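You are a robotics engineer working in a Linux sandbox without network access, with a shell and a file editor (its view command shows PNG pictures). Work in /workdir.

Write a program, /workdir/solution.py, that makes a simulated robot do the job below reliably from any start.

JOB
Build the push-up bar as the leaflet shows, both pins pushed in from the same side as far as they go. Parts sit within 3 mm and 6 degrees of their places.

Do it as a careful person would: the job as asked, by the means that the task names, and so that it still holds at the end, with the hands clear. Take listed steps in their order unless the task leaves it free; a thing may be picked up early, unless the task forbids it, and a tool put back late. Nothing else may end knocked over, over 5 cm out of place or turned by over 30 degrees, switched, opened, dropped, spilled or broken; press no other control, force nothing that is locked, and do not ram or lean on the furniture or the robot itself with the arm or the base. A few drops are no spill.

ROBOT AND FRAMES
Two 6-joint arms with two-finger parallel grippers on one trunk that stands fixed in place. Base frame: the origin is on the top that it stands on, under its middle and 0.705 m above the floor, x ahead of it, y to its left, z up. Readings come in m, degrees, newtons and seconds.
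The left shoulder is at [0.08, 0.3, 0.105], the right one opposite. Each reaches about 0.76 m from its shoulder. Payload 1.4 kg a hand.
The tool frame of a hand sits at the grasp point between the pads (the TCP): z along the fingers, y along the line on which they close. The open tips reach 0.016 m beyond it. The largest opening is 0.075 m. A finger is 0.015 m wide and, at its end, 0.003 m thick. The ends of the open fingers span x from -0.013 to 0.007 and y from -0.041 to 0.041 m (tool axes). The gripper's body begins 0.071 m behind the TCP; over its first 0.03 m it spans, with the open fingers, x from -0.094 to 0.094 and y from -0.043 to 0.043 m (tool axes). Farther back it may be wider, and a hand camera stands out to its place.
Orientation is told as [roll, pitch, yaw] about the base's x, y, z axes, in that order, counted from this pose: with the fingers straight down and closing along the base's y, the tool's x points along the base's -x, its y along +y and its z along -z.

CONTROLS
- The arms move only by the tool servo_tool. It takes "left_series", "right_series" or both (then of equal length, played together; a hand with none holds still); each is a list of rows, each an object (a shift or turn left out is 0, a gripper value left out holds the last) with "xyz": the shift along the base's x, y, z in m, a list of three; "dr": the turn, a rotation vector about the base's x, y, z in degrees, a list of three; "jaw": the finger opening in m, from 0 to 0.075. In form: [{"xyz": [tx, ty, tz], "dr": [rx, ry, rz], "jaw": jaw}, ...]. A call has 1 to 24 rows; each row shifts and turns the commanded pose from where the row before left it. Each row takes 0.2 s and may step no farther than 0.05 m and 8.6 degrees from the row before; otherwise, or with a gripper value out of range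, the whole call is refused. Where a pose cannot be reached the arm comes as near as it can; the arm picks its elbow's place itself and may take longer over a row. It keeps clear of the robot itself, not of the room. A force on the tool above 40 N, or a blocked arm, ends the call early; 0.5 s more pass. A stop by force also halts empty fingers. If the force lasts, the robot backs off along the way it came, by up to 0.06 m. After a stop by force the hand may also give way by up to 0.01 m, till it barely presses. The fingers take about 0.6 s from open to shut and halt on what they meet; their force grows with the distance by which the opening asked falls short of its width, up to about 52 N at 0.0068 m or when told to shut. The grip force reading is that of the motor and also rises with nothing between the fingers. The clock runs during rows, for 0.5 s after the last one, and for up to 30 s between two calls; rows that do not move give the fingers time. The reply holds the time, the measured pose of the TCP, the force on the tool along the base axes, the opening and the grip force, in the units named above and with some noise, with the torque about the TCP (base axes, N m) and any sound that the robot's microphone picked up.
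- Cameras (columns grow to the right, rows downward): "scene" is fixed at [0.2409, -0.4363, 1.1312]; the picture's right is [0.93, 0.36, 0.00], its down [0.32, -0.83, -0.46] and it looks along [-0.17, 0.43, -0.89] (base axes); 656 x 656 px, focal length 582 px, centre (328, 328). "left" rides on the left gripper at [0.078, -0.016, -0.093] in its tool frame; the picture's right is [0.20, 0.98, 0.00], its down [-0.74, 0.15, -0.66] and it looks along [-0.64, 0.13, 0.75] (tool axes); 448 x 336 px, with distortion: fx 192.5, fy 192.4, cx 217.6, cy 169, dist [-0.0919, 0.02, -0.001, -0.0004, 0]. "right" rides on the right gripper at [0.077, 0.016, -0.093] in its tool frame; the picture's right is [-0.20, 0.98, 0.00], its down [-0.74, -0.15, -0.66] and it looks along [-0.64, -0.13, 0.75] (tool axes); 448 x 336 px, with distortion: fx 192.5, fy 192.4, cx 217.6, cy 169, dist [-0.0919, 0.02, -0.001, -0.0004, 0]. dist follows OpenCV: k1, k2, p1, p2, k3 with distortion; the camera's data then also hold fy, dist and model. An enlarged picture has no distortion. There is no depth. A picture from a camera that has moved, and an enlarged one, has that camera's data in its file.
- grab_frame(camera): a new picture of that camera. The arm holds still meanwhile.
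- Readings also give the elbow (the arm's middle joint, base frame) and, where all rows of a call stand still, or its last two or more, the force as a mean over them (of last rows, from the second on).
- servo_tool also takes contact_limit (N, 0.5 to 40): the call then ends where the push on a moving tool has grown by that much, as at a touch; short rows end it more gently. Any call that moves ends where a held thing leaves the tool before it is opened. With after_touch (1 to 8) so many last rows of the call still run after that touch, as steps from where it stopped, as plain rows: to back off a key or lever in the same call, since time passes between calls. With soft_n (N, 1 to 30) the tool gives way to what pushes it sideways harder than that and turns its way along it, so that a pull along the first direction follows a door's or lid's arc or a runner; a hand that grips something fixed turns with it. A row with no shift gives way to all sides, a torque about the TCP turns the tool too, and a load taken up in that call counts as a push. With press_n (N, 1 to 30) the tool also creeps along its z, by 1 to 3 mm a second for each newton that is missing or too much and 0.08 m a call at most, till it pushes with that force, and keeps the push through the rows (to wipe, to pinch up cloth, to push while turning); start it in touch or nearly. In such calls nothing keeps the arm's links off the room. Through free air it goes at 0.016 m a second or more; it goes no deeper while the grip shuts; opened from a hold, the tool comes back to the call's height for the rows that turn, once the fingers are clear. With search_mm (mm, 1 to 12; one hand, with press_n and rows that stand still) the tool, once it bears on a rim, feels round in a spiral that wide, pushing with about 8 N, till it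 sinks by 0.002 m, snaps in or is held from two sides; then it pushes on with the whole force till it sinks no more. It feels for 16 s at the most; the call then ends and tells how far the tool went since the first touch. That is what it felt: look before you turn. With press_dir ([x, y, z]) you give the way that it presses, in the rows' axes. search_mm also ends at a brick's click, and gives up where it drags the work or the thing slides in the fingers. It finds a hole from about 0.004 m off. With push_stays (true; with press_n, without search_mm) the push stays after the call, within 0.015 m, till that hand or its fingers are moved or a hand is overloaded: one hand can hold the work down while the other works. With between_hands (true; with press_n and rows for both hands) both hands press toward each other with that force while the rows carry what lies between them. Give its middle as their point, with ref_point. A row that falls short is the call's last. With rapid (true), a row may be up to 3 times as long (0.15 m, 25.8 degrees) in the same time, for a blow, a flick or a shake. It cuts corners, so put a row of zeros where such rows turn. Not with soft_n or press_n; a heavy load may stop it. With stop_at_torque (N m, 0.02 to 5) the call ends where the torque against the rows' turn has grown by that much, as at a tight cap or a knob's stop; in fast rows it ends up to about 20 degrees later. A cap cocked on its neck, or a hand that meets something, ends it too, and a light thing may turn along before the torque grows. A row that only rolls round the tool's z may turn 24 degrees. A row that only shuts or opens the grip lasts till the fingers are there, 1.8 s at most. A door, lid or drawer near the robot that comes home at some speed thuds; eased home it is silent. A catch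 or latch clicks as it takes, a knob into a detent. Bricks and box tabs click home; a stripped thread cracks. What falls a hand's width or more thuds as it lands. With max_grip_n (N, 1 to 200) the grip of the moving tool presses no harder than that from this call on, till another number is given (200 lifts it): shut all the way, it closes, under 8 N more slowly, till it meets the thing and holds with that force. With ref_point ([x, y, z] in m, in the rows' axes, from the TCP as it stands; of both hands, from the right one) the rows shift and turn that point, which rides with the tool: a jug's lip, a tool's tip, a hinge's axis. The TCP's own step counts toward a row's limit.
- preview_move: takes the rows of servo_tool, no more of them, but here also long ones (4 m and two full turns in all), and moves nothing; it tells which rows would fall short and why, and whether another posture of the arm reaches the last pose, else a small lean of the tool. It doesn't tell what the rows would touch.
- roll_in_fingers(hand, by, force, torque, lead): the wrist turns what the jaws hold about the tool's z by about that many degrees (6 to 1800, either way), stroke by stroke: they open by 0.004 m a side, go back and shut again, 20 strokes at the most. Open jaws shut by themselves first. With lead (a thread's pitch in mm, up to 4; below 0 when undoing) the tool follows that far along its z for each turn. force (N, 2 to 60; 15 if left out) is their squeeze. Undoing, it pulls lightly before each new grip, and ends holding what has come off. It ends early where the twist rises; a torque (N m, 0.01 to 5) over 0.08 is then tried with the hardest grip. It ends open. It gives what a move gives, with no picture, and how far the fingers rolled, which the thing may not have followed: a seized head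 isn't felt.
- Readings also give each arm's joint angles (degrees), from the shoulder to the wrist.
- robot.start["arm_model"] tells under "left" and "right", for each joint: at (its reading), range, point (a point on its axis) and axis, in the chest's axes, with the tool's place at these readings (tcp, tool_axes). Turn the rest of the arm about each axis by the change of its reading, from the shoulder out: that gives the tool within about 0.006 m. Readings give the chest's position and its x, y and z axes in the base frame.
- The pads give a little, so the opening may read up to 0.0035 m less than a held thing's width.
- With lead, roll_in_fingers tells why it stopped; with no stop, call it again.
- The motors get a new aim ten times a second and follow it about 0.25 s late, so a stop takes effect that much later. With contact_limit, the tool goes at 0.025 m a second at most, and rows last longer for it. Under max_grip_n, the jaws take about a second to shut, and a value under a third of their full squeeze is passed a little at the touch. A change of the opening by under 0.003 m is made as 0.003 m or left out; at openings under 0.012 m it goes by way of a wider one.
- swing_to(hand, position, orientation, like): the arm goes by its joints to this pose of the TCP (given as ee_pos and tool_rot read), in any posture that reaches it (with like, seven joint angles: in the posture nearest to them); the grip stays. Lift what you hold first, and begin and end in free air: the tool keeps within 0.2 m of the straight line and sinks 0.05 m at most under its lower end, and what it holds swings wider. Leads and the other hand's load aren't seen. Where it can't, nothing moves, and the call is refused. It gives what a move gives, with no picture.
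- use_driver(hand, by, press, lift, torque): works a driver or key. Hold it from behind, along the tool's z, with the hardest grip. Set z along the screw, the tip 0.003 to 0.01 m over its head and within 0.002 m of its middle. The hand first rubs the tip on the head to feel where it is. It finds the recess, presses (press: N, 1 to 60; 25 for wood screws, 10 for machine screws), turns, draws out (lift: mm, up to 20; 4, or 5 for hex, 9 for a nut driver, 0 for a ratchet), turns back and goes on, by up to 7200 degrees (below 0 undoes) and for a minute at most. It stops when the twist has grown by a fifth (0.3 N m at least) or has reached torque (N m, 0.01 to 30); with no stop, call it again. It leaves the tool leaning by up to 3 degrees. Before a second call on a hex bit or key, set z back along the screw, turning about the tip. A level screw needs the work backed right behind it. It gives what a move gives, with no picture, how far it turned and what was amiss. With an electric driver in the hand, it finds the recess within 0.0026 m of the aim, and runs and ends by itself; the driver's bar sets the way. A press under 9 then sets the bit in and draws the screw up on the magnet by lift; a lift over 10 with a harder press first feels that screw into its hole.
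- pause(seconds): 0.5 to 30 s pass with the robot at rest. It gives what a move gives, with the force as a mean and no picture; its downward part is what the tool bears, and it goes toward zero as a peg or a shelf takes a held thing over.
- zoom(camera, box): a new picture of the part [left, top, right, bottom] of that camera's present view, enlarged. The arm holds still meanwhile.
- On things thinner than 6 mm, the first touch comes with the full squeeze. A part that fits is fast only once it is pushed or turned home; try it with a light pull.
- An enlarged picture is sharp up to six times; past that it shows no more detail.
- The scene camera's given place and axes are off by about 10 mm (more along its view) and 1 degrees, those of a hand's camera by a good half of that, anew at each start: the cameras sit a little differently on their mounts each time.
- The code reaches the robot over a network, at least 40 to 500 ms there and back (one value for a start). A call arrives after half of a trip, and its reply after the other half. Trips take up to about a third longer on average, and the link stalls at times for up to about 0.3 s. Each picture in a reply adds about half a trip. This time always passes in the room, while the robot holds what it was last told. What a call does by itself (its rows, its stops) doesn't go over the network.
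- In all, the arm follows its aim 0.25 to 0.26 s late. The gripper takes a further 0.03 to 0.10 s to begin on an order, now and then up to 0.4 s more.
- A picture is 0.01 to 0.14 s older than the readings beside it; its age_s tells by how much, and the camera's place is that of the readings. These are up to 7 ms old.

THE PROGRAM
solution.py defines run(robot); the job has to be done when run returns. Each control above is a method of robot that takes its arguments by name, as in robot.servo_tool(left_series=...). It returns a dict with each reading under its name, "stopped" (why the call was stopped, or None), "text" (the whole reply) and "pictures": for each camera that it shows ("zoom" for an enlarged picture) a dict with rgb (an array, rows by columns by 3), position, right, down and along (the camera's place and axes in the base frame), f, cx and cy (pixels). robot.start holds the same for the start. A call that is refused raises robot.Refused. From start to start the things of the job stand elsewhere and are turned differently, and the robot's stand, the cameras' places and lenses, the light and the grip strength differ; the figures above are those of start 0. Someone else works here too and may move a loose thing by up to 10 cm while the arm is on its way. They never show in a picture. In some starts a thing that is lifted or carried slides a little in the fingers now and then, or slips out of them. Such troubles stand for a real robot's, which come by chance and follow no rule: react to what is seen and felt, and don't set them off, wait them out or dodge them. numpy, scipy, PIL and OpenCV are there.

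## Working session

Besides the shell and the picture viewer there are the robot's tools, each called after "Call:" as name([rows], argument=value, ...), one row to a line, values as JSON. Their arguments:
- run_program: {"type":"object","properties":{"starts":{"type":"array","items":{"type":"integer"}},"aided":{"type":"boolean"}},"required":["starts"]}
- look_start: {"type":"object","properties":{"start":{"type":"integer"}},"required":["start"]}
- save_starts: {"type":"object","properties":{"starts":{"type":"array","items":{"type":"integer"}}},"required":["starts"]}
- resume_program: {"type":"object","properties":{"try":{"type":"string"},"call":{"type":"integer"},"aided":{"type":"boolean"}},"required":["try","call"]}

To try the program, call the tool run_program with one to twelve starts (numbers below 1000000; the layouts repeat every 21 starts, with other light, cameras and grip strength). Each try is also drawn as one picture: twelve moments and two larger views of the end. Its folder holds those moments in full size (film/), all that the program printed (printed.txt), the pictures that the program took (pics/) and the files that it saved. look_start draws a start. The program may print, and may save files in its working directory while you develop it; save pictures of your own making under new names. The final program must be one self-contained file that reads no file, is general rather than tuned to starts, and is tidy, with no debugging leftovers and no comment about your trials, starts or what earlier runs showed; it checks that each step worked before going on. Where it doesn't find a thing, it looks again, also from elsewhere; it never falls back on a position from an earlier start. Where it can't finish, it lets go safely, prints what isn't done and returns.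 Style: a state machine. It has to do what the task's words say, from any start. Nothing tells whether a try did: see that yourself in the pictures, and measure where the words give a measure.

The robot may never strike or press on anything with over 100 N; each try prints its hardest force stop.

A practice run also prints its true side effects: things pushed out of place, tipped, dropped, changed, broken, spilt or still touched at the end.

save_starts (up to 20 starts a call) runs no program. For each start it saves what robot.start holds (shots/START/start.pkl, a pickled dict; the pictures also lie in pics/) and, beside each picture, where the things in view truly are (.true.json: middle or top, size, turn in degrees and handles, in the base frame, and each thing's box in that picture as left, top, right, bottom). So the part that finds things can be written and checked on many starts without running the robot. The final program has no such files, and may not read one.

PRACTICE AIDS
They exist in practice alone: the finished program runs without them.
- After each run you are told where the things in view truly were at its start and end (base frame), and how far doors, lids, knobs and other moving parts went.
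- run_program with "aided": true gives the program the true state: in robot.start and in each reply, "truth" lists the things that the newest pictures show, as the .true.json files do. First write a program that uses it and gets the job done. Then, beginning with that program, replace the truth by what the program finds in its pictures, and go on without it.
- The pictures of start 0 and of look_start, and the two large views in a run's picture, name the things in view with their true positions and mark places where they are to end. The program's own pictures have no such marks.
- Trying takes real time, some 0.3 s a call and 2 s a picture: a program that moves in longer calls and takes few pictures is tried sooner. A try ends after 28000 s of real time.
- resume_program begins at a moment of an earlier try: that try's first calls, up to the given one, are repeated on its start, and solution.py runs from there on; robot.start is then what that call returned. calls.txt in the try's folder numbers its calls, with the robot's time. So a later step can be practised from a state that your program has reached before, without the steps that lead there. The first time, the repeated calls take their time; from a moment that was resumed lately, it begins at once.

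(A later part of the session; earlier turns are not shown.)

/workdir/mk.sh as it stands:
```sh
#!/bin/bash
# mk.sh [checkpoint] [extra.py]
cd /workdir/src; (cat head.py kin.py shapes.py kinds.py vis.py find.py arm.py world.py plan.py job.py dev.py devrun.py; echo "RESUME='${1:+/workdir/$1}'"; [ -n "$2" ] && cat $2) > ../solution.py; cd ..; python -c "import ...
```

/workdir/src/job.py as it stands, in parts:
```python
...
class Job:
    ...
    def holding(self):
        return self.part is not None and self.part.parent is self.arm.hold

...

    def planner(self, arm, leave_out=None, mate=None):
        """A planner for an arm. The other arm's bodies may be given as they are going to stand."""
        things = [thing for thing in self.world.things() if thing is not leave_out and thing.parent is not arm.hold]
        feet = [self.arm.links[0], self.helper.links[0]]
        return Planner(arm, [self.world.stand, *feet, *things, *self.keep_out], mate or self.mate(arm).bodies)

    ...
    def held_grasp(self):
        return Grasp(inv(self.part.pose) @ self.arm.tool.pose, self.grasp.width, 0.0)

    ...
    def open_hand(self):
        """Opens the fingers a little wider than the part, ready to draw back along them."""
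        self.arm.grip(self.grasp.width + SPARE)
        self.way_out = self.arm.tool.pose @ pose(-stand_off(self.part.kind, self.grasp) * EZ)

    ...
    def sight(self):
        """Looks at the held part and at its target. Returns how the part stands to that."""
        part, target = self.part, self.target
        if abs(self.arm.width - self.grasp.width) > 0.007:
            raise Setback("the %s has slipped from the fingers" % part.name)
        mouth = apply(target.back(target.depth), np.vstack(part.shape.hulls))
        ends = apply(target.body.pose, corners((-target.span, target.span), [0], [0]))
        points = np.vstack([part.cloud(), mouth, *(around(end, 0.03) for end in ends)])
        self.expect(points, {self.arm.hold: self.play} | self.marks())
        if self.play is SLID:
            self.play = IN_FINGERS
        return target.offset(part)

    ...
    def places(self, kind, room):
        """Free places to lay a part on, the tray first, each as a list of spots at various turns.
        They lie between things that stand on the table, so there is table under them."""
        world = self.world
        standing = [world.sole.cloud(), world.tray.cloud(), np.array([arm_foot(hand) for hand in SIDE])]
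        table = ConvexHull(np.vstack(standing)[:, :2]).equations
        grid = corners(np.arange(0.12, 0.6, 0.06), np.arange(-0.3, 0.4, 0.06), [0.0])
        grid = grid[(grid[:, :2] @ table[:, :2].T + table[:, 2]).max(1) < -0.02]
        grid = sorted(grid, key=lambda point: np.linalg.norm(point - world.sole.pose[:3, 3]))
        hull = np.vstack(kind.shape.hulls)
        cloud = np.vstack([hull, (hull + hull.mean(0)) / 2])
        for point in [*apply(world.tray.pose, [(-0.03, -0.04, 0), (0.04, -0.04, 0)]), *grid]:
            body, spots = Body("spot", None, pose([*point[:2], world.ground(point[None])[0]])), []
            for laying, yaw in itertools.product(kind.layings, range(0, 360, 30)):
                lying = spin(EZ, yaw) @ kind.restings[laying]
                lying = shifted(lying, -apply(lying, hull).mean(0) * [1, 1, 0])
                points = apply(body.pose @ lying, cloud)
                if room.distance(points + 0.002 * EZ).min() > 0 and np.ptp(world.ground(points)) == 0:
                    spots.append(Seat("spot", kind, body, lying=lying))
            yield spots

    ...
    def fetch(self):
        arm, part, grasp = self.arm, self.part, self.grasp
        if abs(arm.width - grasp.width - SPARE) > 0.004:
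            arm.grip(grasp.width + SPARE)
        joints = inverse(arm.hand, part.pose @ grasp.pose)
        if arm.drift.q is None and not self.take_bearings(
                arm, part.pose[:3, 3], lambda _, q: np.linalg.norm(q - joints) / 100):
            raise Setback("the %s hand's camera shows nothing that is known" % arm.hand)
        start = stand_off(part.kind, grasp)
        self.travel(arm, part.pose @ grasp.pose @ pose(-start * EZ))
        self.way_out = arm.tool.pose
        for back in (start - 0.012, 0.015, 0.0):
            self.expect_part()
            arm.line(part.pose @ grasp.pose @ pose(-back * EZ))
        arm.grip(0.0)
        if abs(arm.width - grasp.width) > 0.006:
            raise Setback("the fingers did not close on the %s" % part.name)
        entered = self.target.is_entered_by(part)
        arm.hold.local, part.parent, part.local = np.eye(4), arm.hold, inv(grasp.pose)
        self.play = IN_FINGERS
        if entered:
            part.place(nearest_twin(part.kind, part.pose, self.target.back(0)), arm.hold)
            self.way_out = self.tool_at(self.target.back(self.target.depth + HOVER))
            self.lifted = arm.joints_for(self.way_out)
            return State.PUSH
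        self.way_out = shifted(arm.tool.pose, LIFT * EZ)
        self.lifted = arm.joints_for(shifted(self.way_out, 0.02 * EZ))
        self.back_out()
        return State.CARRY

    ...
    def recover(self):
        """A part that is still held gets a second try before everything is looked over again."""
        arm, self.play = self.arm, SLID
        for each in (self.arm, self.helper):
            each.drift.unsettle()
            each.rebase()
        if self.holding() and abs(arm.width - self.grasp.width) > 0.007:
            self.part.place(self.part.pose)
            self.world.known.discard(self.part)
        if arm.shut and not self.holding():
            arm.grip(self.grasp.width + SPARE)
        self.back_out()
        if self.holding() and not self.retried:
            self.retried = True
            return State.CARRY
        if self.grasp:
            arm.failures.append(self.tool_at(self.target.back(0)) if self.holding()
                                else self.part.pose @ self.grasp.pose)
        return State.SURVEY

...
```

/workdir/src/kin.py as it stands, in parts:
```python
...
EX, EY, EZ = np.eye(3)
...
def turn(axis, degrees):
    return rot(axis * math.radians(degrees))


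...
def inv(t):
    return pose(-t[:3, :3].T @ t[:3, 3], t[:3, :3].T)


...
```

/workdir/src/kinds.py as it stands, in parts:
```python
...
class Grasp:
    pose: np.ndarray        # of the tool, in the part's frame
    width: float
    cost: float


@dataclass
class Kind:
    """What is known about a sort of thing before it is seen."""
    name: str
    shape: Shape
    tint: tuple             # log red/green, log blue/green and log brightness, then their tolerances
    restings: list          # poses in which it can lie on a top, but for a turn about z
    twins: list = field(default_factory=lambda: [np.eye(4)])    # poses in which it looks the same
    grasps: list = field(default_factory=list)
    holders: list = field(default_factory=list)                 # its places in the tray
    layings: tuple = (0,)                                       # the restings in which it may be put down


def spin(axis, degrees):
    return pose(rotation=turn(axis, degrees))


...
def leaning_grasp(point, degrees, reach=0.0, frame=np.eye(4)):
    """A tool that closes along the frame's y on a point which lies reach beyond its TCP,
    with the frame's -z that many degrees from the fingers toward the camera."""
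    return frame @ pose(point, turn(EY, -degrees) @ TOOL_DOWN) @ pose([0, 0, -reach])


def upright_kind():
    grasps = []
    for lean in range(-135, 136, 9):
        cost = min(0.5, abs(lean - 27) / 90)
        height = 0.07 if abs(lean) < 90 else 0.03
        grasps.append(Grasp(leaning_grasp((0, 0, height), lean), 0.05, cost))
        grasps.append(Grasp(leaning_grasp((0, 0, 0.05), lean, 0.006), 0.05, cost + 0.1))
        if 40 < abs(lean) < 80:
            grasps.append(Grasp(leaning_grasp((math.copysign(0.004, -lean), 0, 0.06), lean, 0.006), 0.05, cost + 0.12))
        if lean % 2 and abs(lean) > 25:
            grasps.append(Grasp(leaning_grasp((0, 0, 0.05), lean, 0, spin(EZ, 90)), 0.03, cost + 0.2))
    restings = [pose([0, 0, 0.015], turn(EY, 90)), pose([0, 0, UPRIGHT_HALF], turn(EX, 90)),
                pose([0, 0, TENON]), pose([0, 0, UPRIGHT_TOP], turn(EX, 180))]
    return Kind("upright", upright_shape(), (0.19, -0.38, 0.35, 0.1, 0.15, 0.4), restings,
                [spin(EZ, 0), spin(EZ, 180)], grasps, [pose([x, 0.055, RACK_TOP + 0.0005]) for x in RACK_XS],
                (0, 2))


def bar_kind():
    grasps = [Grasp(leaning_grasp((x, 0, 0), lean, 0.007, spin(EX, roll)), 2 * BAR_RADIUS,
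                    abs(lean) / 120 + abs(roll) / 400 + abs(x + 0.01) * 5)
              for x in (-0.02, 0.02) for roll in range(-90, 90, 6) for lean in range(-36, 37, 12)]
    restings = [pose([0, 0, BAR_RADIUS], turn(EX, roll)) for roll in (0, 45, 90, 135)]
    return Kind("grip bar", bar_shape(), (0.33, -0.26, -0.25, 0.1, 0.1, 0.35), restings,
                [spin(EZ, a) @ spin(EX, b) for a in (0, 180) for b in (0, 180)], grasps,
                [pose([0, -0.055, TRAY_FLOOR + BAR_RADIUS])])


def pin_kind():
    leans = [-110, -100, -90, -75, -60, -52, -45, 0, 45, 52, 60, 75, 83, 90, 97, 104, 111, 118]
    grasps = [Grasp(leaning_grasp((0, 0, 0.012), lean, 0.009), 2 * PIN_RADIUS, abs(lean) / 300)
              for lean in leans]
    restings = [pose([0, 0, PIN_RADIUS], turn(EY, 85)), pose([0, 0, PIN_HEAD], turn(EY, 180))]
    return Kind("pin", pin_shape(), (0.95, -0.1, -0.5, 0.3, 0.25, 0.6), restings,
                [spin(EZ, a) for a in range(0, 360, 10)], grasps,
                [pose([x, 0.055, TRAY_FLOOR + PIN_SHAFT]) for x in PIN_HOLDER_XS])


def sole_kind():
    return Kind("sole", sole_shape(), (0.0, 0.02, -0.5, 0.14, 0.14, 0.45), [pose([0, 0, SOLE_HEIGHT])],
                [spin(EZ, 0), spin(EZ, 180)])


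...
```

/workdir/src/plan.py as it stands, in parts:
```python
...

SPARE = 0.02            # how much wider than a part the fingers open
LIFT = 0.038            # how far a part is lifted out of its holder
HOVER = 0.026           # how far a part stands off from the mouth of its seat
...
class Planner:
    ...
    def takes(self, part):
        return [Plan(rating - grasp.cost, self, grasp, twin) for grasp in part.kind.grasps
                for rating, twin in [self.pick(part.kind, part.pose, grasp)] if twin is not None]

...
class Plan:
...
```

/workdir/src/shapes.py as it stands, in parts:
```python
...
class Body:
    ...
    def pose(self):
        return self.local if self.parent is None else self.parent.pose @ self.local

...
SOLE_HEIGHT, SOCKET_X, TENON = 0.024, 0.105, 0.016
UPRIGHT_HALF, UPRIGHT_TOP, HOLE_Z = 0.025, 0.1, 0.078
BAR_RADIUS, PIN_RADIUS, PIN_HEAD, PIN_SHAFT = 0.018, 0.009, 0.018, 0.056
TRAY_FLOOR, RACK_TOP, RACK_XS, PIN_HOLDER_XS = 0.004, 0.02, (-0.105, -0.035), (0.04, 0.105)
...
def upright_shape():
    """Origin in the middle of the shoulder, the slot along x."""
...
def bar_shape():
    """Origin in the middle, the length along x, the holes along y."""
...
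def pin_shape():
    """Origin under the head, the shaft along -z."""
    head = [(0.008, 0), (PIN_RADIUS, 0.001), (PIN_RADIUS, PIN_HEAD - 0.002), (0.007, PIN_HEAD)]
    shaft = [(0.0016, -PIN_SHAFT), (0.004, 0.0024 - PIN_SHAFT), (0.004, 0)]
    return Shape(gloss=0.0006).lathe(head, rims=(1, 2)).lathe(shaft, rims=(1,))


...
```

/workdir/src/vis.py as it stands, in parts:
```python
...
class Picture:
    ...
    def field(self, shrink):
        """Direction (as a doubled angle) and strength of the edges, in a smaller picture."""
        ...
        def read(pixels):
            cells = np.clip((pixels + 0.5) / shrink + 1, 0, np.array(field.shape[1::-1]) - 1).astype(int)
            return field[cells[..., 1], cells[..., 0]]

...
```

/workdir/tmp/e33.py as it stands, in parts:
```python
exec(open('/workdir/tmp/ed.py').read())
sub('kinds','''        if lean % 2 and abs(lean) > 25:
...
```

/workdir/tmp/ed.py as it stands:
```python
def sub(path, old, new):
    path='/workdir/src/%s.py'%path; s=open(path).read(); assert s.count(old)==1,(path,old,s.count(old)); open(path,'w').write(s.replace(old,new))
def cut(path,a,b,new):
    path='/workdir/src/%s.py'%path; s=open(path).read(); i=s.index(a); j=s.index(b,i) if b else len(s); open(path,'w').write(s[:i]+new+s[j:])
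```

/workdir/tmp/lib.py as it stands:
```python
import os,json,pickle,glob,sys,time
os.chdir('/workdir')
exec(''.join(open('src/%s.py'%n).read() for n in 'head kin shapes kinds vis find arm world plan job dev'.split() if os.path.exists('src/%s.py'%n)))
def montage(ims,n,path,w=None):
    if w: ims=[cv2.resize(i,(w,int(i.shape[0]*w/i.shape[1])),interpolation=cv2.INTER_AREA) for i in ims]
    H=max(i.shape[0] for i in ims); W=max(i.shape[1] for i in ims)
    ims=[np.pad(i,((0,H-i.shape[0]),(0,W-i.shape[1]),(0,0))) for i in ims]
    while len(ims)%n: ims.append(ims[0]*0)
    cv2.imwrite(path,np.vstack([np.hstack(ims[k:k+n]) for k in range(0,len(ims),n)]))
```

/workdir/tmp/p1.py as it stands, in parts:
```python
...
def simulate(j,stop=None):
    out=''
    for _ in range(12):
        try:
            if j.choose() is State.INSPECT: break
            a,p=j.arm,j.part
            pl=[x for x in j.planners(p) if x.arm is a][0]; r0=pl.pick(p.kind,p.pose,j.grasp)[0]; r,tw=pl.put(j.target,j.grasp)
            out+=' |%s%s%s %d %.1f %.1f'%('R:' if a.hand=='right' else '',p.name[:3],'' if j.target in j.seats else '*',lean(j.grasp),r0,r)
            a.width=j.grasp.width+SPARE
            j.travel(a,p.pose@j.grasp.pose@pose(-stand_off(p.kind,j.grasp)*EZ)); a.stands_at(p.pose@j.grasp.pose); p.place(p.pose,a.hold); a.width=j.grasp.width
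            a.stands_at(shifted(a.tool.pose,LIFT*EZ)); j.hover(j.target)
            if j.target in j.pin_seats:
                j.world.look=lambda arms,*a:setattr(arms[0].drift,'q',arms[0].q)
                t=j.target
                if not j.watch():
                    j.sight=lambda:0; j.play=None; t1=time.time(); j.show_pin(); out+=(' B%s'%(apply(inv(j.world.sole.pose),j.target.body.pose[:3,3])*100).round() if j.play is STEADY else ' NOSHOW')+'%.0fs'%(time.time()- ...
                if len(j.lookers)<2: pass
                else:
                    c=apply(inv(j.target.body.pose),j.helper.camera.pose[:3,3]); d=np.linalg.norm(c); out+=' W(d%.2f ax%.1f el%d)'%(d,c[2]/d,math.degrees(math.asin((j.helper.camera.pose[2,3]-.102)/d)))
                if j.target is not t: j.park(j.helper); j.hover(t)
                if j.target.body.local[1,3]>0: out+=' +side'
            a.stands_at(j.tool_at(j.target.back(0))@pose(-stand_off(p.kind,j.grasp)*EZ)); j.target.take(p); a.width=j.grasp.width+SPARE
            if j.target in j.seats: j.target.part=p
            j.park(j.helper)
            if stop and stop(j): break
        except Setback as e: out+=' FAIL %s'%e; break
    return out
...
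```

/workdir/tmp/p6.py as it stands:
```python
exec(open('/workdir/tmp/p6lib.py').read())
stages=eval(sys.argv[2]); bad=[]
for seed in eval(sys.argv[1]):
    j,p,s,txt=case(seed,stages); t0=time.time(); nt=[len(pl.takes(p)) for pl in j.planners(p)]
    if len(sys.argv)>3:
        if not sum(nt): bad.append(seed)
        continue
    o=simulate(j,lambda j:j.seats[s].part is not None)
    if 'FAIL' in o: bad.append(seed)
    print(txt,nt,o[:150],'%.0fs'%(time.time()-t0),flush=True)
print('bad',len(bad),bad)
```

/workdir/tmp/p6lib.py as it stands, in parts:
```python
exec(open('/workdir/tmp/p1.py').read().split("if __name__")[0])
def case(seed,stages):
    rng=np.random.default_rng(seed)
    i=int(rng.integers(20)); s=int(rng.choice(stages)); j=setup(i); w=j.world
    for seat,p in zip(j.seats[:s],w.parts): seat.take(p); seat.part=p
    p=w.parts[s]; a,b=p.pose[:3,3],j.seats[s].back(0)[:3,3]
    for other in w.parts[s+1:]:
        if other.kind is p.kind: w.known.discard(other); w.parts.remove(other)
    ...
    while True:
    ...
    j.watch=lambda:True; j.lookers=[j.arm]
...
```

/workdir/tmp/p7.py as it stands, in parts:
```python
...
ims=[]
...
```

View /workdir/tmp/g.jpg

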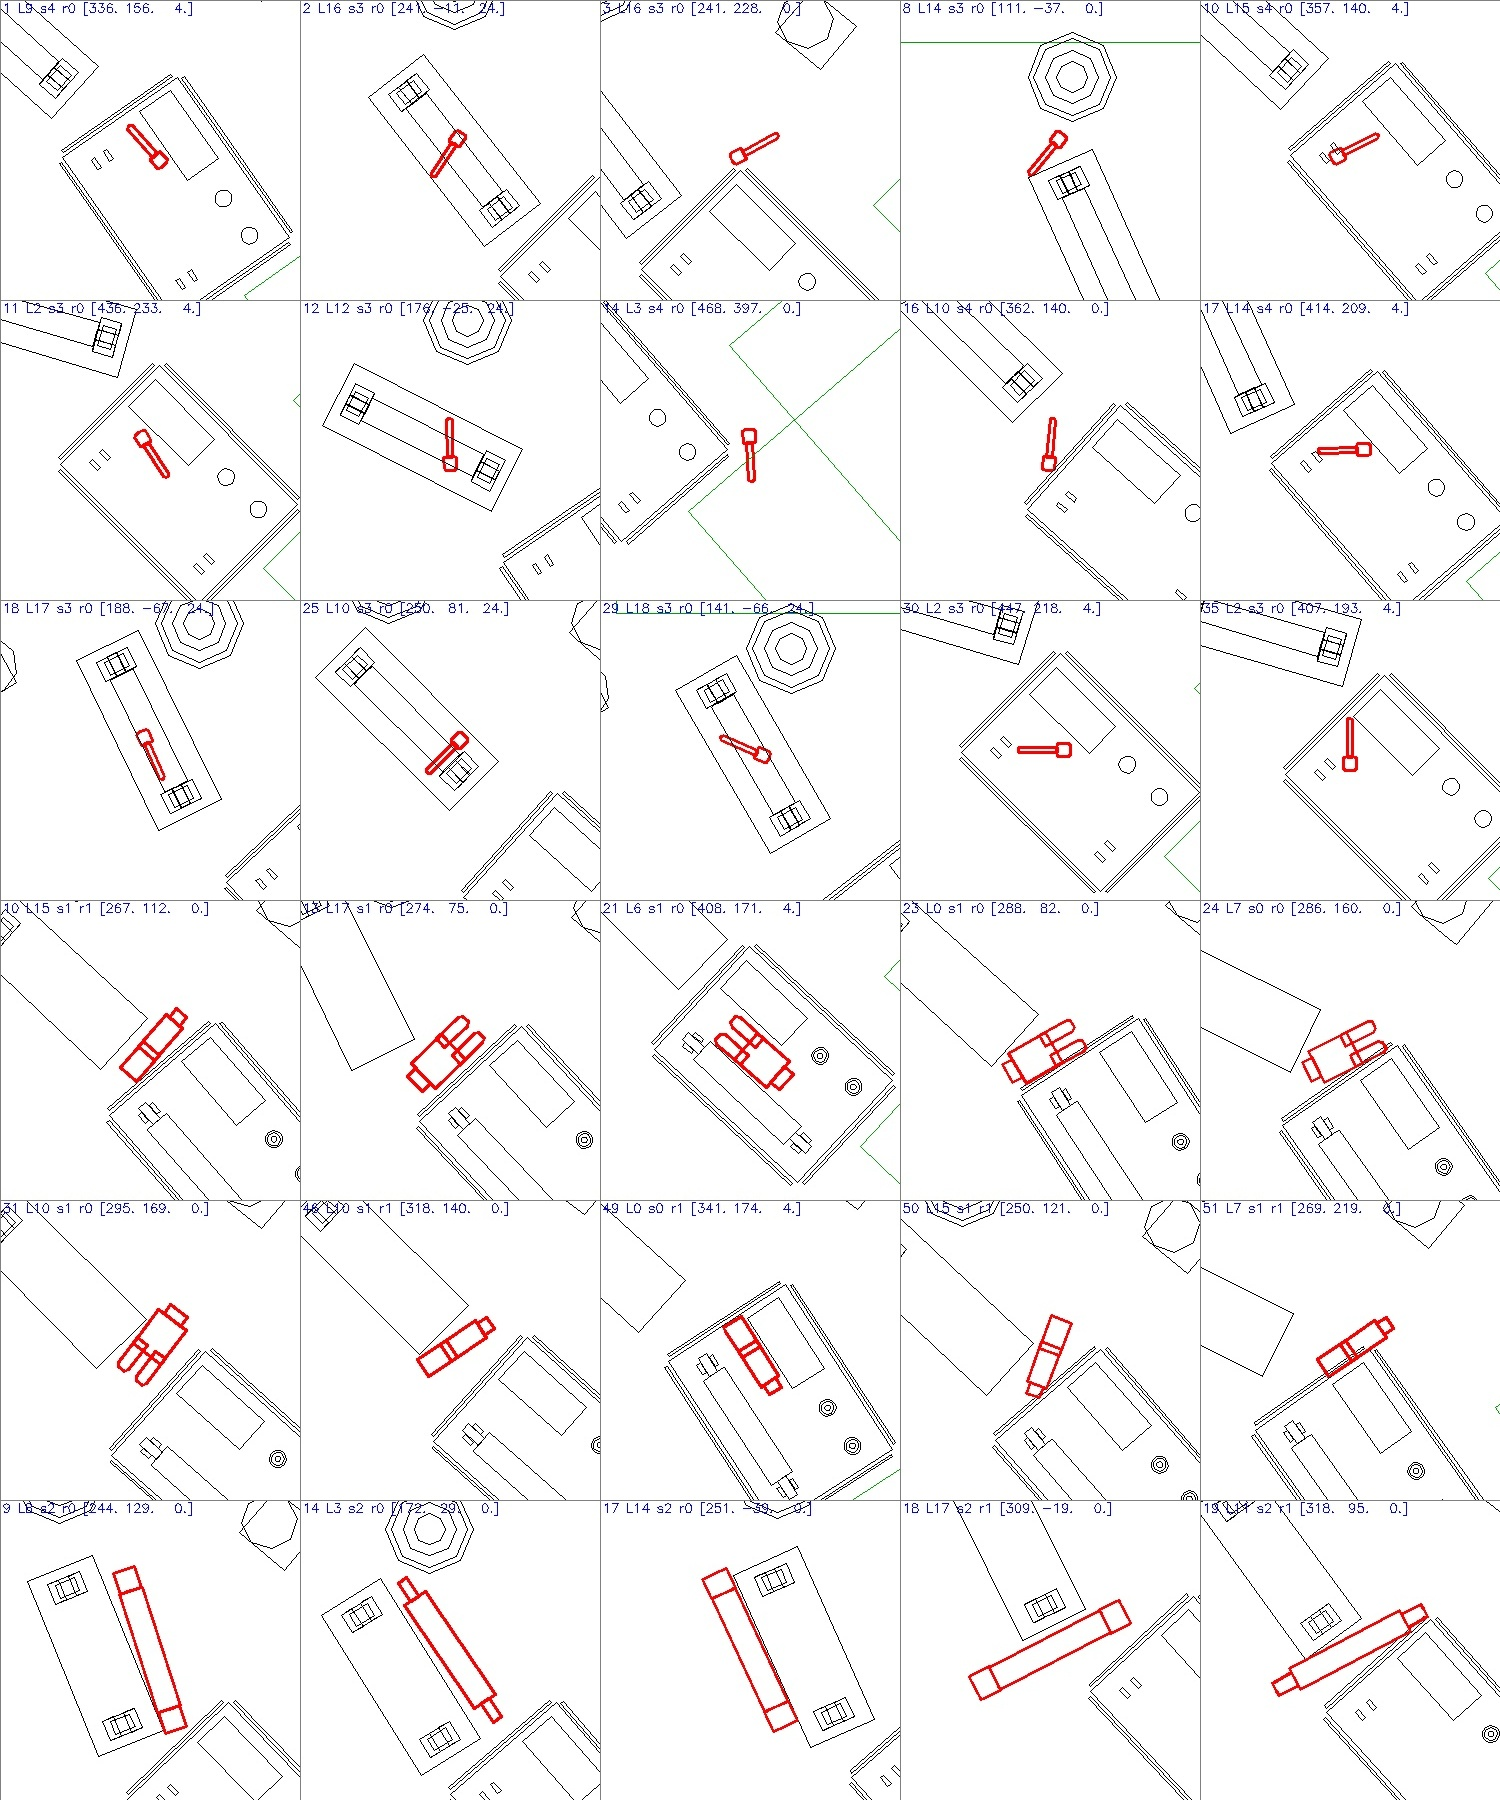

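```bash
cd /workdir && grep -n "SPARE" src/*.py tmp/p1.py | cut -c1-170; cat > tmp/e34.py <<'EOF'
exec(open('/workdir/tmp/ed.py').read())
sub('kinds','''    width: float
    cost: float
''','''    width: float
    cost: float
    spare: float = 0.02     # how much wider than that the fingers open

    @property
    def opening(self):
        return self.width + self.spare
''')
sub('kinds','''    layings: tuple = (0,)                                       # the restings in which it may be put down
''','''    makeshifts: list = field(default_factory=list)              # grasps for where it has fallen close to things
    layings: int = 1                                            # in how many of the restings it may be put down
''')
cut('kinds','def upright_kind','def sole_kind','''def upright_kind():
    def grasp(lean, height, width, cost, reach=0.006, aside=0.0, spare=0.02):
        point, frame = (math.copysign(aside, -lean), 0, height), spin(EZ, 90 * (width < 0.04))
        return Grasp(leaning_grasp(point, lean, reach, frame), width, cost + min(0.5, abs(lean - 27) / 90), spare)

    leans = range(-135, 136, 9)
    grasps = [grasp(lean, 0.07 if abs(lean) < 90 else 0.03, 0.05, 0.0, 0.0) for lean in leans]
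    grasps += [grasp(lean, 0.05, 0.05, 0.1) for lean in leans]
    grasps += [grasp(lean, 0.06, 0.05, 0.12, aside=0.004) for lean in leans if 40 < abs(lean) < 80]
    grasps += [grasp(lean, 0.05, 0.03, 0.2, 0.0) for lean in leans[::2] if abs(lean) > 25]
    grasps += [grasp(lean, 0.06, 0.03, 0.22, aside=0.008) for lean in leans if 30 < abs(lean) < 80]
    makeshifts = [grasp(side * lean, height, width, 0.25 + 10 * aside, 0.008, aside, 0.01)
                  for side in (-1, 1) for lean in range(54, 127, 18) for height in (0.015, 0.04, 0.06, 0.085)
                  for width in (0.05, 0.03) for aside in (0.008, 0.014)]
    restings = [pose([0, 0, 0.015], turn(EY, 90)), pose([0, 0, UPRIGHT_HALF], turn(EX, 90)),
                pose([0, 0, TENON]), pose([0, 0, UPRIGHT_TOP], turn(EX, 180))]
    return Kind("upright", upright_shape(), (0.19, -0.38, 0.35, 0.1, 0.15, 0.4), restings,
                [spin(EZ, 0), spin(EZ, 180)], grasps,
                [pose([x, 0.055, RACK_TOP + 0.0005]) for x in RACK_XS], makeshifts, 3)


def bar_kind():
    def grasps(xs, rolls, reach, cost, spare):
        return [Grasp(leaning_grasp((x, 0, 0), lean, reach, spin(EX, roll)), 2 * BAR_RADIUS,
                      cost + abs(lean) / 120 + abs(roll) / 400 + abs(x + 0.01) * 5, spare)
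                for x in xs for roll in rolls for lean in range(-36, 37, 12)]

    restings = [pose([0, 0, BAR_RADIUS], turn(EX, roll)) for roll in (0, 45, 90, 135)]
    return Kind("grip bar", bar_shape(), (0.33, -0.26, -0.25, 0.1, 0.1, 0.35), restings,
                [spin(EZ, a) @ spin(EX, b) for a in (0, 180) for b in (0, 180)],
                grasps((-0.02, 0.02), range(-90, 90, 6), 0.007, 0.0, 0.02),
                [pose([0, -0.055, TRAY_FLOOR + BAR_RADIUS])],
                grasps((-0.075, -0.045, 0, 0.045, 0.075), range(-90, 90, 15), 0.011, 0.3, 0.008))


def pin_kind():
    leans = [-110, -100, -90, -75, -60, -52, -45, 0, 45, 52, 60, 75, 83, 90, 97, 104, 111, 118]
    grasps = [Grasp(leaning_grasp((0, 0, 0.012), lean, 0.009), 2 * PIN_RADIUS, abs(lean) / 300) for lean in leans]
    makeshifts = [Grasp(leaning_grasp((0, 0, z), side * lean, 0.0125), width, 0.6, spare)
                  for z, width, spare in ((0.01, 2 * PIN_RADIUS, 0.008), (-0.014, 0.008, 0.01), (-0.04, 0.008, 0.01))
                  for side in (-1, 1) for lean in (50, 70, 90, 110, 130)]
    restings = [pose([0, 0, PIN_RADIUS], turn(EY, 85)), pose([0, 0, PIN_HEAD], turn(EY, 180))]
    return Kind("pin", pin_shape(), (0.95, -0.1, -0.5, 0.3, 0.25, 0.6), restings,
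                [spin(EZ, a) for a in range(0, 360, 10)], grasps,
                [pose([x, 0.055, TRAY_FLOOR + PIN_SHAFT]) for x in PIN_HOLDER_XS], makeshifts)


''')
sub('job','''            for laying, yaw in itertools.product(kind.layings, range(0, 360, 30)):
                lying = spin(EZ, yaw) @ kind.restings[laying]
''','''            for resting, yaw in itertools.product(kind.restings[:kind.layings], range(0, 360, 30)):
                lying = spin(EZ, yaw) @ resting
''')
sub('plan','SPARE = 0.02            # how much wider than a part the fingers open\n','')
sub('plan','grasp.width + SPARE','grasp.opening')
sub('plan','''        return [Plan(rating - grasp.cost, self, grasp, twin) for grasp in part.kind.grasps
''','''        grasps = part.kind.grasps + ([] if part.parent else part.kind.makeshifts)
        return [Plan(rating - grasp.cost, self, grasp, twin) for grasp in grasps
''')
s=open('/workdir/src/job.py').read()
s=s.replace('self.grasp.width + SPARE','self.grasp.opening').replace('abs(arm.width - grasp.width - SPARE) > 0.004','abs(arm.width - grasp.opening) > 0.003').replace('grasp.width + SPARE','grasp.opening')
s=s.replace('Grasp(inv(self.part.pose) @ self.arm.tool.pose, self.grasp.width, 0.0)','replace(self.grasp, pose=inv(self.part.pose) @ self.arm.tool.pose, cost=0.0)')
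s=s.replace('''    def planner(self, arm,''','''    def grips(self):
        """Whether the fingers stand as far apart as the part is wide."""
        return abs(self.arm.width - self.grasp.width) < min(0.007, 0.6 * self.grasp.width)

    def planner(self, arm,''')
s=s.replace('if abs(self.arm.width - self.grasp.width) > 0.007:','if not self.grips():').replace('if abs(arm.width - grasp.width) > 0.006:','if not self.grips():').replace('if self.holding() and abs(arm.width - self.grasp.width) > 0.007:','if self.holding() and not self.grips():')
open('/workdir/src/job.py','w').write(s)
EOF
python tmp/e34.py; sed -i 's/j.grasp.width+SPARE/j.grasp.opening/g' tmp/p1.py; grep -n "SPARE\|grips()" src/*.py | cut -c1-150
(python tmp/p6.py "range(60)" "[0,1]" t & python tmp/p6.py "range(60)" "[2]" t; wait; python tmp/p6.py "range(30)" "[3,4]" t &  python tmp/p6.py "range(30,60)" "[3,4]" t;  wait)
```

```text
src/job.py:130:        self.arm.grip(self.grasp.width + SPARE)
src/job.py:409:        if abs(arm.width - grasp.width - SPARE) > 0.004:
src/job.py:410:            arm.grip(grasp.width + SPARE)
src/job.py:539:            arm.grip(self.grasp.width + SPARE)
src/plan.py:4:SPARE = 0.02            # how much wider than a part the fingers open
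src/plan.py:126:                rating = self.rate([*tools, tools[0] @ back], grasp.width + SPARE, floor)
tmp/p1.py:24:            a.width=j.grasp.width+SPARE
tmp/p1.py:37:            a.stands_at(j.tool_at(j.target.back(0))@pose(-stand_off(p.kind,j.grasp)*EZ)); j.target.take(p); a.width=j.grasp.width+SPARE
src/job.py:181:        if not self.grips():
src/job.py:426:        if not self.grips():
src/job.py:539:        if self.holding() and not self.grips():
bad 1 [21]
bad 1 [17]
bad 7 [42, 44, 47, 48, 53, 56, 59]
bad 6 [8, 12, 14, 16, 18, 29]
```

```bash
cd /workdir && (timeout 280 python tmp/p6.py "range(45)" "[0,1]" > tmp/a.txt 2>&1 & (timeout 200 python tmp/p6.py "range(30)" "[3,4]"; timeout 80 python tmp/p6.py "[9,14,18,19,33,55,1,2,3,4,5,6,7,8]" "[2]" ) > tmp/b.txt 2>&1; wait; cat tmp/a.txt tmp/b.txt | cut -c1-150); python tmp/p7.py "[42, 44, 47, 48, 53, 56, 59,8,16,14]" "[3,4]"
```

```text
0 L17 s1 r0 [324. -67.   0.] [40, 13]  |R:upr* 54 1.0 1.0 |R:upr 27 1.0 1.0 2s
1 L9 s1 r0 [196. -36.  24.] [12, 74]  |upr* 54 1.0 1.0 |R:upr 27 1.0 1.0 9s
2 L16 s0 r0 [218. -14.  24.] [80, 35]  |upr -54 1.0 1.0 1s
3 L16 s0 r0 [268. 290.   0.] [23, 0]  |upr* -90 1.0 1.0 |upr 54 1.0 1.0 9s
4 L14 s1 r0 [299. 304.   0.] [50, 1]  |upr* 54 1.0 1.0 |upr 27 1.0 1.0 2s
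5 L13 s1 r0 [280.  25.   0.] [12, 25]  |upr* 90 1.0 1.0 |upr 63 0.7 1.0 3s
6 L8 s1 r0 [303. 171.   0.] [28, 10]  |upr* -54 0.9 1.0 |upr 27 1.0 1.0 2s
7 L18 s1 r0 [202.  85.   0.] [46, 46]  |upr* -54 1.0 1.0 |R:upr 18 1.0 1.0 2s
8 L14 s0 r0 [256. 179.   0.] [74, 15]  |upr* 54 1.0 1.0 |upr 27 1.0 1.0 2s
9 L8 s1 r0 [289. 194.   0.] [75, 14]  |upr* 72 1.0 1.0 |upr 27 1.0 1.0 2s
10 L15 s1 r1 [267. 112.   0.] [22, 35]  |upr* 90 1.0 1.0 |upr 45 0.6 1.0 3s
11 L2 s0 r1 [256.  27.  24.] [21, 44]  |upr* 45 1.0 1.0 |upr 27 1.0 1.0 8s
12 L12 s0 r0 [208. 178.   0.] [33, 14]  |upr* -72 1.0 1.0 |upr 45 1.0 1.0 2s
13 L17 s1 r0 [274.  75.   0.] [22, 45]  |upr* -54 1.0 1.0 |upr 27 1.0 1.0 3s
14 L3 s1 r1 [420. 222.   4.] [34, 2]  |upr 63 0.9 1.0 1s
15 L18 s1 r0 [230. 122.   0.] [68, 24]  |upr* 72 1.0 1.0 |upr 27 1.0 1.0 3s
16 L10 s1 r0 [297. 276.   0.] [52, 2]  |upr* 72 1.0 1.0 |upr 27 1.0 1.0 2s
17 L14 s1 r0 [480.  75.   0.] [23, 11]  |upr* -63 1.0 1.0 |upr 27 1.0 1.0 3s
18 L17 s0 r0 [220. 120.   0.] [30, 52]  |upr* 81 1.0 1.0 |upr 54 1.0 1.0 4s
19 L11 s0 r0 [107.  65.   0.] [10, 23]  |upr* 108 1.0 1.0 |upr 63 1.0 1.0 4s
20 L17 s0 r1 [246.  78.   0.] [27, 61]  |R:upr* 63 0.9 1.0 |upr 36 1.0 1.0 24s
21 L6 s1 r0 [408. 171.   4.] [0, 0]  FAIL no way to bring the upright to its place 1s
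22 L15 s0 r1 [120. -88.  24.] [19, 27]  |upr* -45 1.0 1.0 |upr 27 1.0 1.0 6s
23 L0 s1 r0 [288.  82.   0.] [22, 24]  |upr* -54 1.0 1.0 |upr 27 1.0 1.0 2s
24 L7 s0 r0 [286. 160.   0.] [29, 11]  |upr* -54 1.0 1.0 |upr 54 1.0 1.0 5s
25 L10 s0 r0 [181. 166.   0.] [12, 19]  |upr* -108 1.0 1.0 |upr 54 1.0 1.0 11s
26 L17 s0 r0 [151.  61.   0.] [39, 32]  |upr* 81 1.0 1.0 |upr 54 1.0 1.0 4s
27 L0 s1 r1 [198. 116.   0.] [67, 18]  |upr 54 1.0 1.0 1s
28 L13 s1 r1 [261.  59.   0.] [29, 20]  |upr* -81 1.0 1.0 |upr 36 1.0 1.0 6s
29 L18 s0 r0 [152.  81.   0.] [48, 25]  |upr* -90 1.0 1.0 |upr 54 1.0 1.0 4s
30 L2 s0 r1 [239. 126.  24.] [78, 18]  |upr* 54 1.0 1.0 |upr 27 1.0 1.0 2s
31 L10 s1 r0 [295. 169.   0.] [13, 0]  FAIL no way to bring the upright to its place 15s
32 L17 s0 r0 [205. 147.   0.] [20, 35]  |upr* 90 1.0 1.0 |upr 54 1.0 1.0 4s
33 L17 s0 r1 [220.  91.   0.] [33, 20]  |upr* -54 1.0 1.0 |upr 27 1.0 0.8 4s
34 L1 s0 r0 [227.  32.  24.] [26, 51]  |upr 54 1.0 1.0 7s
35 L2 s0 r1 [202.   9.  24.] [27, 32]  |R:upr* -45 1.0 1.0 |upr 27 1.0 0.6 12s
36 L7 s0 r0 [279. 162.   0.] [23, 18]  |upr* 90 1.0 1.0 |upr 54 1.0 1.0 5s
37 L3 s1 r1 [250.   5.  24.] [23, 45]  |R:upr* 99 1.0 1.0 |upr* 81 1.0 1.0 |upr 63 1.0 1.0 4s
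38 L4 s0 r1 [253. 202.   0.] [21, 0]  |upr* 99 1.0 1.0 |R:upr* -45 1.0 1.0 |R:upr 27 1.0 1.0 53s
39 L19 s1 r0 [306. 325.   0.] [48, 0]  |upr* -108 1.0 1.0 |upr -45 0.9 0.8 4s
40 L11 s1 r1 [245. 168.   0.] [24, 0]  |upr* -72 1.0 1.0 |upr 54 0.9 1.0 8s
41 L13 s1 r0 [181. -45.  24.] [16, 35]  |R:upr* 90 1.0 1.0 |upr 45 1.0 1.0 12s
42 L1 s1 r0 [297. 214.   0.] [26, 0]  |upr* -63 1.0 1.0 |upr 27 1.0 1.0 2s
43 L10 s1 r0 [486. 315.   4.] [16, 0]  |upr* -54 1.0 1.0 |upr 36 1.0 1.0 1s
44 L13 s0 r0 [180. -67.  24.] [27, 26]  |R:upr* -63 1.0 1.0 |upr 27 1.0 1.0 2s
bad 2 [21, 31]
0 L17 s4 r0 [418. 225.   4.] [13, 0]  |pin* 90 1.0 1.0 |R:pin -60 0.8 0.8 14s
1 L9 s4 r0 [336. 156.   4.] [9, 0]  |pin* 90 1.0 1.0 |pin 97 1.0 0.9 2s
2 L16 s3 r0 [241. -11.  24.] [1, 0]  |R:pin* -110 0.2 0.2 FAIL no clear way for the right arm 35s
3 L16 s3 r0 [241. 228.   0.] [8, 0]  |pin* 90 1.0 1.0 |pin 97 1.0 0.7 3s
4 L14 s4 r0 [500. 243.   4.] [11, 0]  |pin* -75 1.0 1.0 |pin 97 1.0 0.9 2s
5 L13 s4 r0 [262.  79.   0.] [13, 28]  |pin* -75 1.0 1.0 |pin 90 1.0 0.9 2s
6 L8 s4 r0 [473. 179.   4.] [9, 0]  |pin 97 1.0 0.9 1s
7 L18 s4 r0 [420. 178.   4.] [13, 3]  |pin* -75 1.0 1.0 |pin 104 1.0 0.7 2s
8 L14 s3 r0 [111. -37.   0.] [0, 0]  FAIL no way to bring the pin to its place 3s
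9 L8 s4 r0 [529. 261.   4.] [17, 0]  |pin 90 1.0 0.8 2s
10 L15 s4 r0 [357. 140.   4.] [5, 4]  |pin* 90 1.0 1.0 |pin 97 1.0 0.8 2s
11 L2 s3 r0 [436. 233.   4.] [6, 0]  |pin* -90 1.0 1.0 |pin 90 0.9 0.9 4s
12 L12 s3 r0 [176. -25.  24.] [0, 0]  FAIL no way to bring the pin to its place 3s
13 L17 s4 r0 [322.   8.   0.] [6, 6]  |pin* 111 0.7 0.8 |R:pin -60 0.8 0.8 15s
14 L3 s4 r0 [468. 397.   0.] [0, 0]  FAIL no way to bring the pin to its place 1s
15 L18 s4 r0 [350.  12.   0.] [19, 10]  |R:pin 52 1.0 1.0 1s
16 L10 s4 r0 [362. 140.   0.] [0, 0]  FAIL no way to bring the pin to its place 2s
17 L14 s4 r0 [414. 209.   4.] [9, 0]  |pin* 90 1.0 1.0 |pin 97 1.0 0.9 2s
18 L17 s3 r0 [188. -67.  24.] [0, 0]  FAIL no way to bring the pin to its place 3s
19 L11 s3 r0 [262. 142.   0.] [20, 8]  |pin 104 0.8 0.7 2s
20 L17 s3 r0 [326. 194.  20.] [30, 5]  |pin 104 0.8 0.2 25s
21 L6 s4 r0 [462. 213.   4.] [11, 0]  |pin* -75 1.0 1.0 |pin 104 1.0 0.7 2s
22 L15 s3 r0 [356. 173.   4.] [21, 0]  |pin 97 1.0 0.9 2s
23 L0 s4 r0 [337.  22.   0.] [10, 30]  |pin 97 1.0 0.8 1s
24 L7 s3 r0 [ 248. -118.    0.] [12, 7]  |R:pin* -90 1.0 1.0 |pin 97 0.9 0.9 8s
25 L10 s3 r0 [250.  81.  24.] [0, 1]  |R:pin 70 0.3 1.0 30s
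26 L17 s3 r0 [176.  66.   0.] [21, 19]  |pin 97 0.9 0.0 22s
27 L0 s4 r0 [444. 173.   4.] [19, 2]  |pin 97 1.0 0.8 1s
28 L13 s4 r0 [298.  13.   0.] [10, 24]  |pin* -90 1.0 1.0 |pin 90 1.0 0.9 2s
9 L8 s2 r0 [244. 129.   0.] [57, 12]  |gri 0 1.0 0.8 3s
14 L3 s2 r0 [172.  29.   0.] [70, 21]  |gri 0 0.9 0.9 3s
18 L17 s2 r1 [309. -19.   0.] [44, 31]  |gri 24 0.9 0.8 18s
19 L11 s2 r1 [318.  95.   0.] [16, 7]  |gri 0 0.4 0.9 10s
33 L17 s2 r1 [295.  -1.   0.] [17, 19]  |R:gri* 36 0.9 0.9 |gri -12 0.9 0.9 FAIL no clear way for the left arm 15s
55 L19 s2 r0 [249. -30.   0.] [4, 0]  |R:gri 0 0.4 0.8 15s
1 L9 s2 r0 [350. -52.   0.] [118, 174]  |R:gri 24 0.9 0.9 9s
```

View /workdir/tmp/g.jpg

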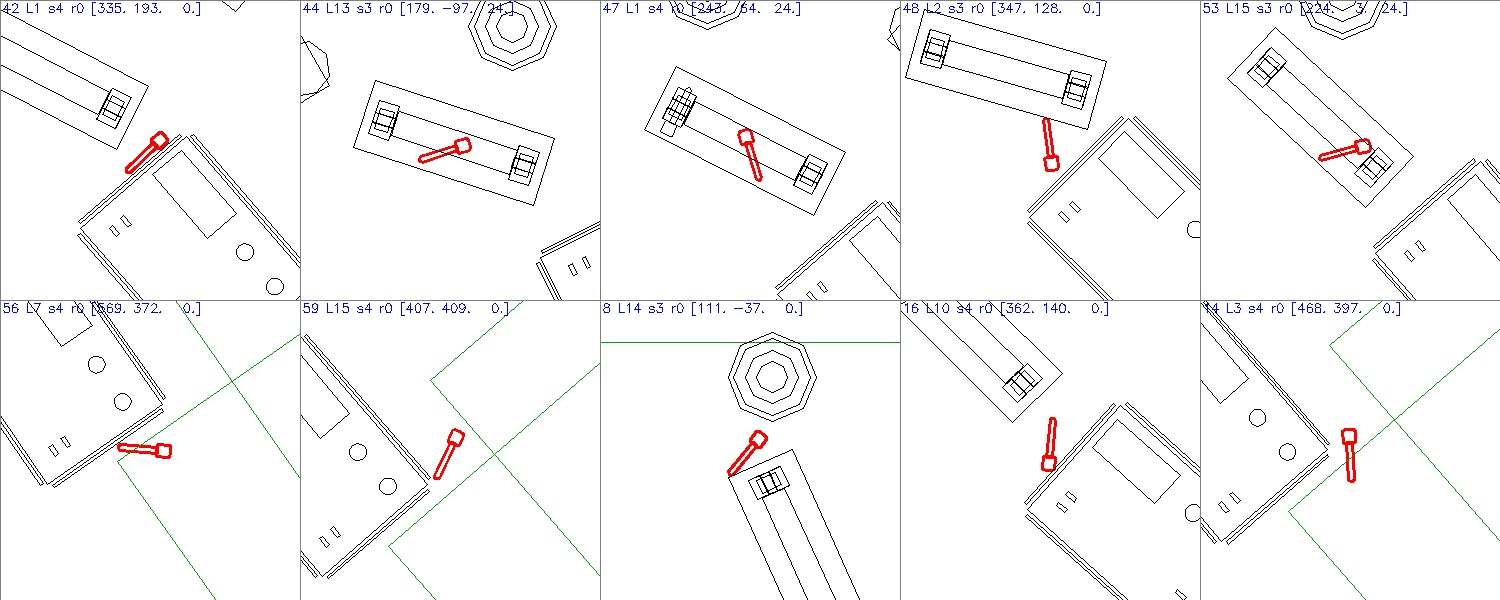

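```bash
cd /workdir && (python tmp/p1.py 0 3 5 10 12 > tmp/p1a.txt & python tmp/p1.py 13 14 15 16 19 > tmp/p1b.txt; wait; cat tmp/p1a.txt tmp/p1b.txt | cut -c1-220); ./mk.sh; cp -r src old/src_023
```

```text
 0 |upr 27 1.0 1.0 |upr 27 1.0 1.0 |gri 24 1.0 1.0 |pin* -52 1.0 0.7 |pin 90 1.0 0.8 B[11. -8. 10.]2s |pin* 60 1.0 1.0 |pin 97 1.0 0.8 W(d0.27 ax0.6 el16) 9s
 3 |upr 36 0.9 1.0 |upr 27 1.0 1.0 |gri 0 0.9 0.9 |pin* 60 1.0 0.8 |pin 104 1.0 0.7 B[11. -8. 10.]2s |pin* -60 0.7 0.4 |pin 104 1.0 0.7 NOSHOW5s 15s
 5 |upr 18 0.4 0.7 |upr 27 1.0 1.0 |gri 0 0.9 0.9 |pin* 60 1.0 1.0 |pin 97 1.0 0.7 B[10. -8. 10.]2s |pin* 60 1.0 1.0 |pin 104 1.0 0.7 B[31. -8. 10.]5s 15s
10 |upr 27 1.0 1.0 |upr 27 1.0 1.0 |gri 0 0.9 0.9 |pin* 60 1.0 1.0 |pin 90 1.0 0.9 W(d0.26 ax0.2 el34) |pin* -52 1.0 0.7 |pin 97 0.9 0.7 W(d0.33 ax0.5 el19) 7s
12 |upr 27 1.0 1.0 |upr 27 1.0 1.0 |gri 12 1.0 1.0 |pin* 60 1.0 1.0 |pin 97 1.0 0.9 B[10. -8. 10.]1s |pin* 60 1.0 1.0 |pin 90 1.0 0.9 W(d0.24 ax0.4 el17) 9s
13 |upr 27 1.0 1.0 |upr 27 1.0 1.0 |gri 12 1.0 0.9 |pin* 60 1.0 1.0 |pin 97 1.0 0.9 B[10. -8. 10.]2s |pin* 60 1.0 1.0 |pin 90 1.0 0.9 W(d0.31 ax0.4 el19) 9s
14 |upr 36 1.0 1.0 |upr 27 1.0 1.0 |gri 0 0.9 0.9 |pin* 60 1.0 0.6 |pin 97 0.7 0.5 B[11. -8. 10.]5s |pin* -52 1.0 0.7 |pin 97 1.0 0.9 W(d0.34 ax0.1 el17) 12s
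15 |upr 27 1.0 1.0 |upr 27 1.0 1.0 |gri 12 1.0 1.0 |pin* 60 1.0 1.0 |pin 97 1.0 0.9 B[11. -8. 10.]3s |pin* -52 1.0 0.7 |pin 97 0.9 0.8 W(d0.28 ax0.5 el19) 11s
16 |upr 27 1.0 1.0 |upr 27 1.0 1.0 |gri 0 0.9 0.9 |pin* -52 1.0 0.7 |pin 97 1.0 0.7 W(d0.26 ax0.7 el35) |pin* -52 1.0 0.7 |pin 104 0.6 0.7 W(d0.38 ax0.2 el24) 10s
19 |upr 27 1.0 0.9 |upr 27 1.0 1.0 |gri 0 0.9 0.9 |pin* 60 1.0 1.0 |pin 97 0.6 0.9 W(d0.28 ax0.5 el29) |pin* -52 1.0 0.7 |pin 97 0.8 0.9 W(d0.34 ax0.2 el17) 8s
```

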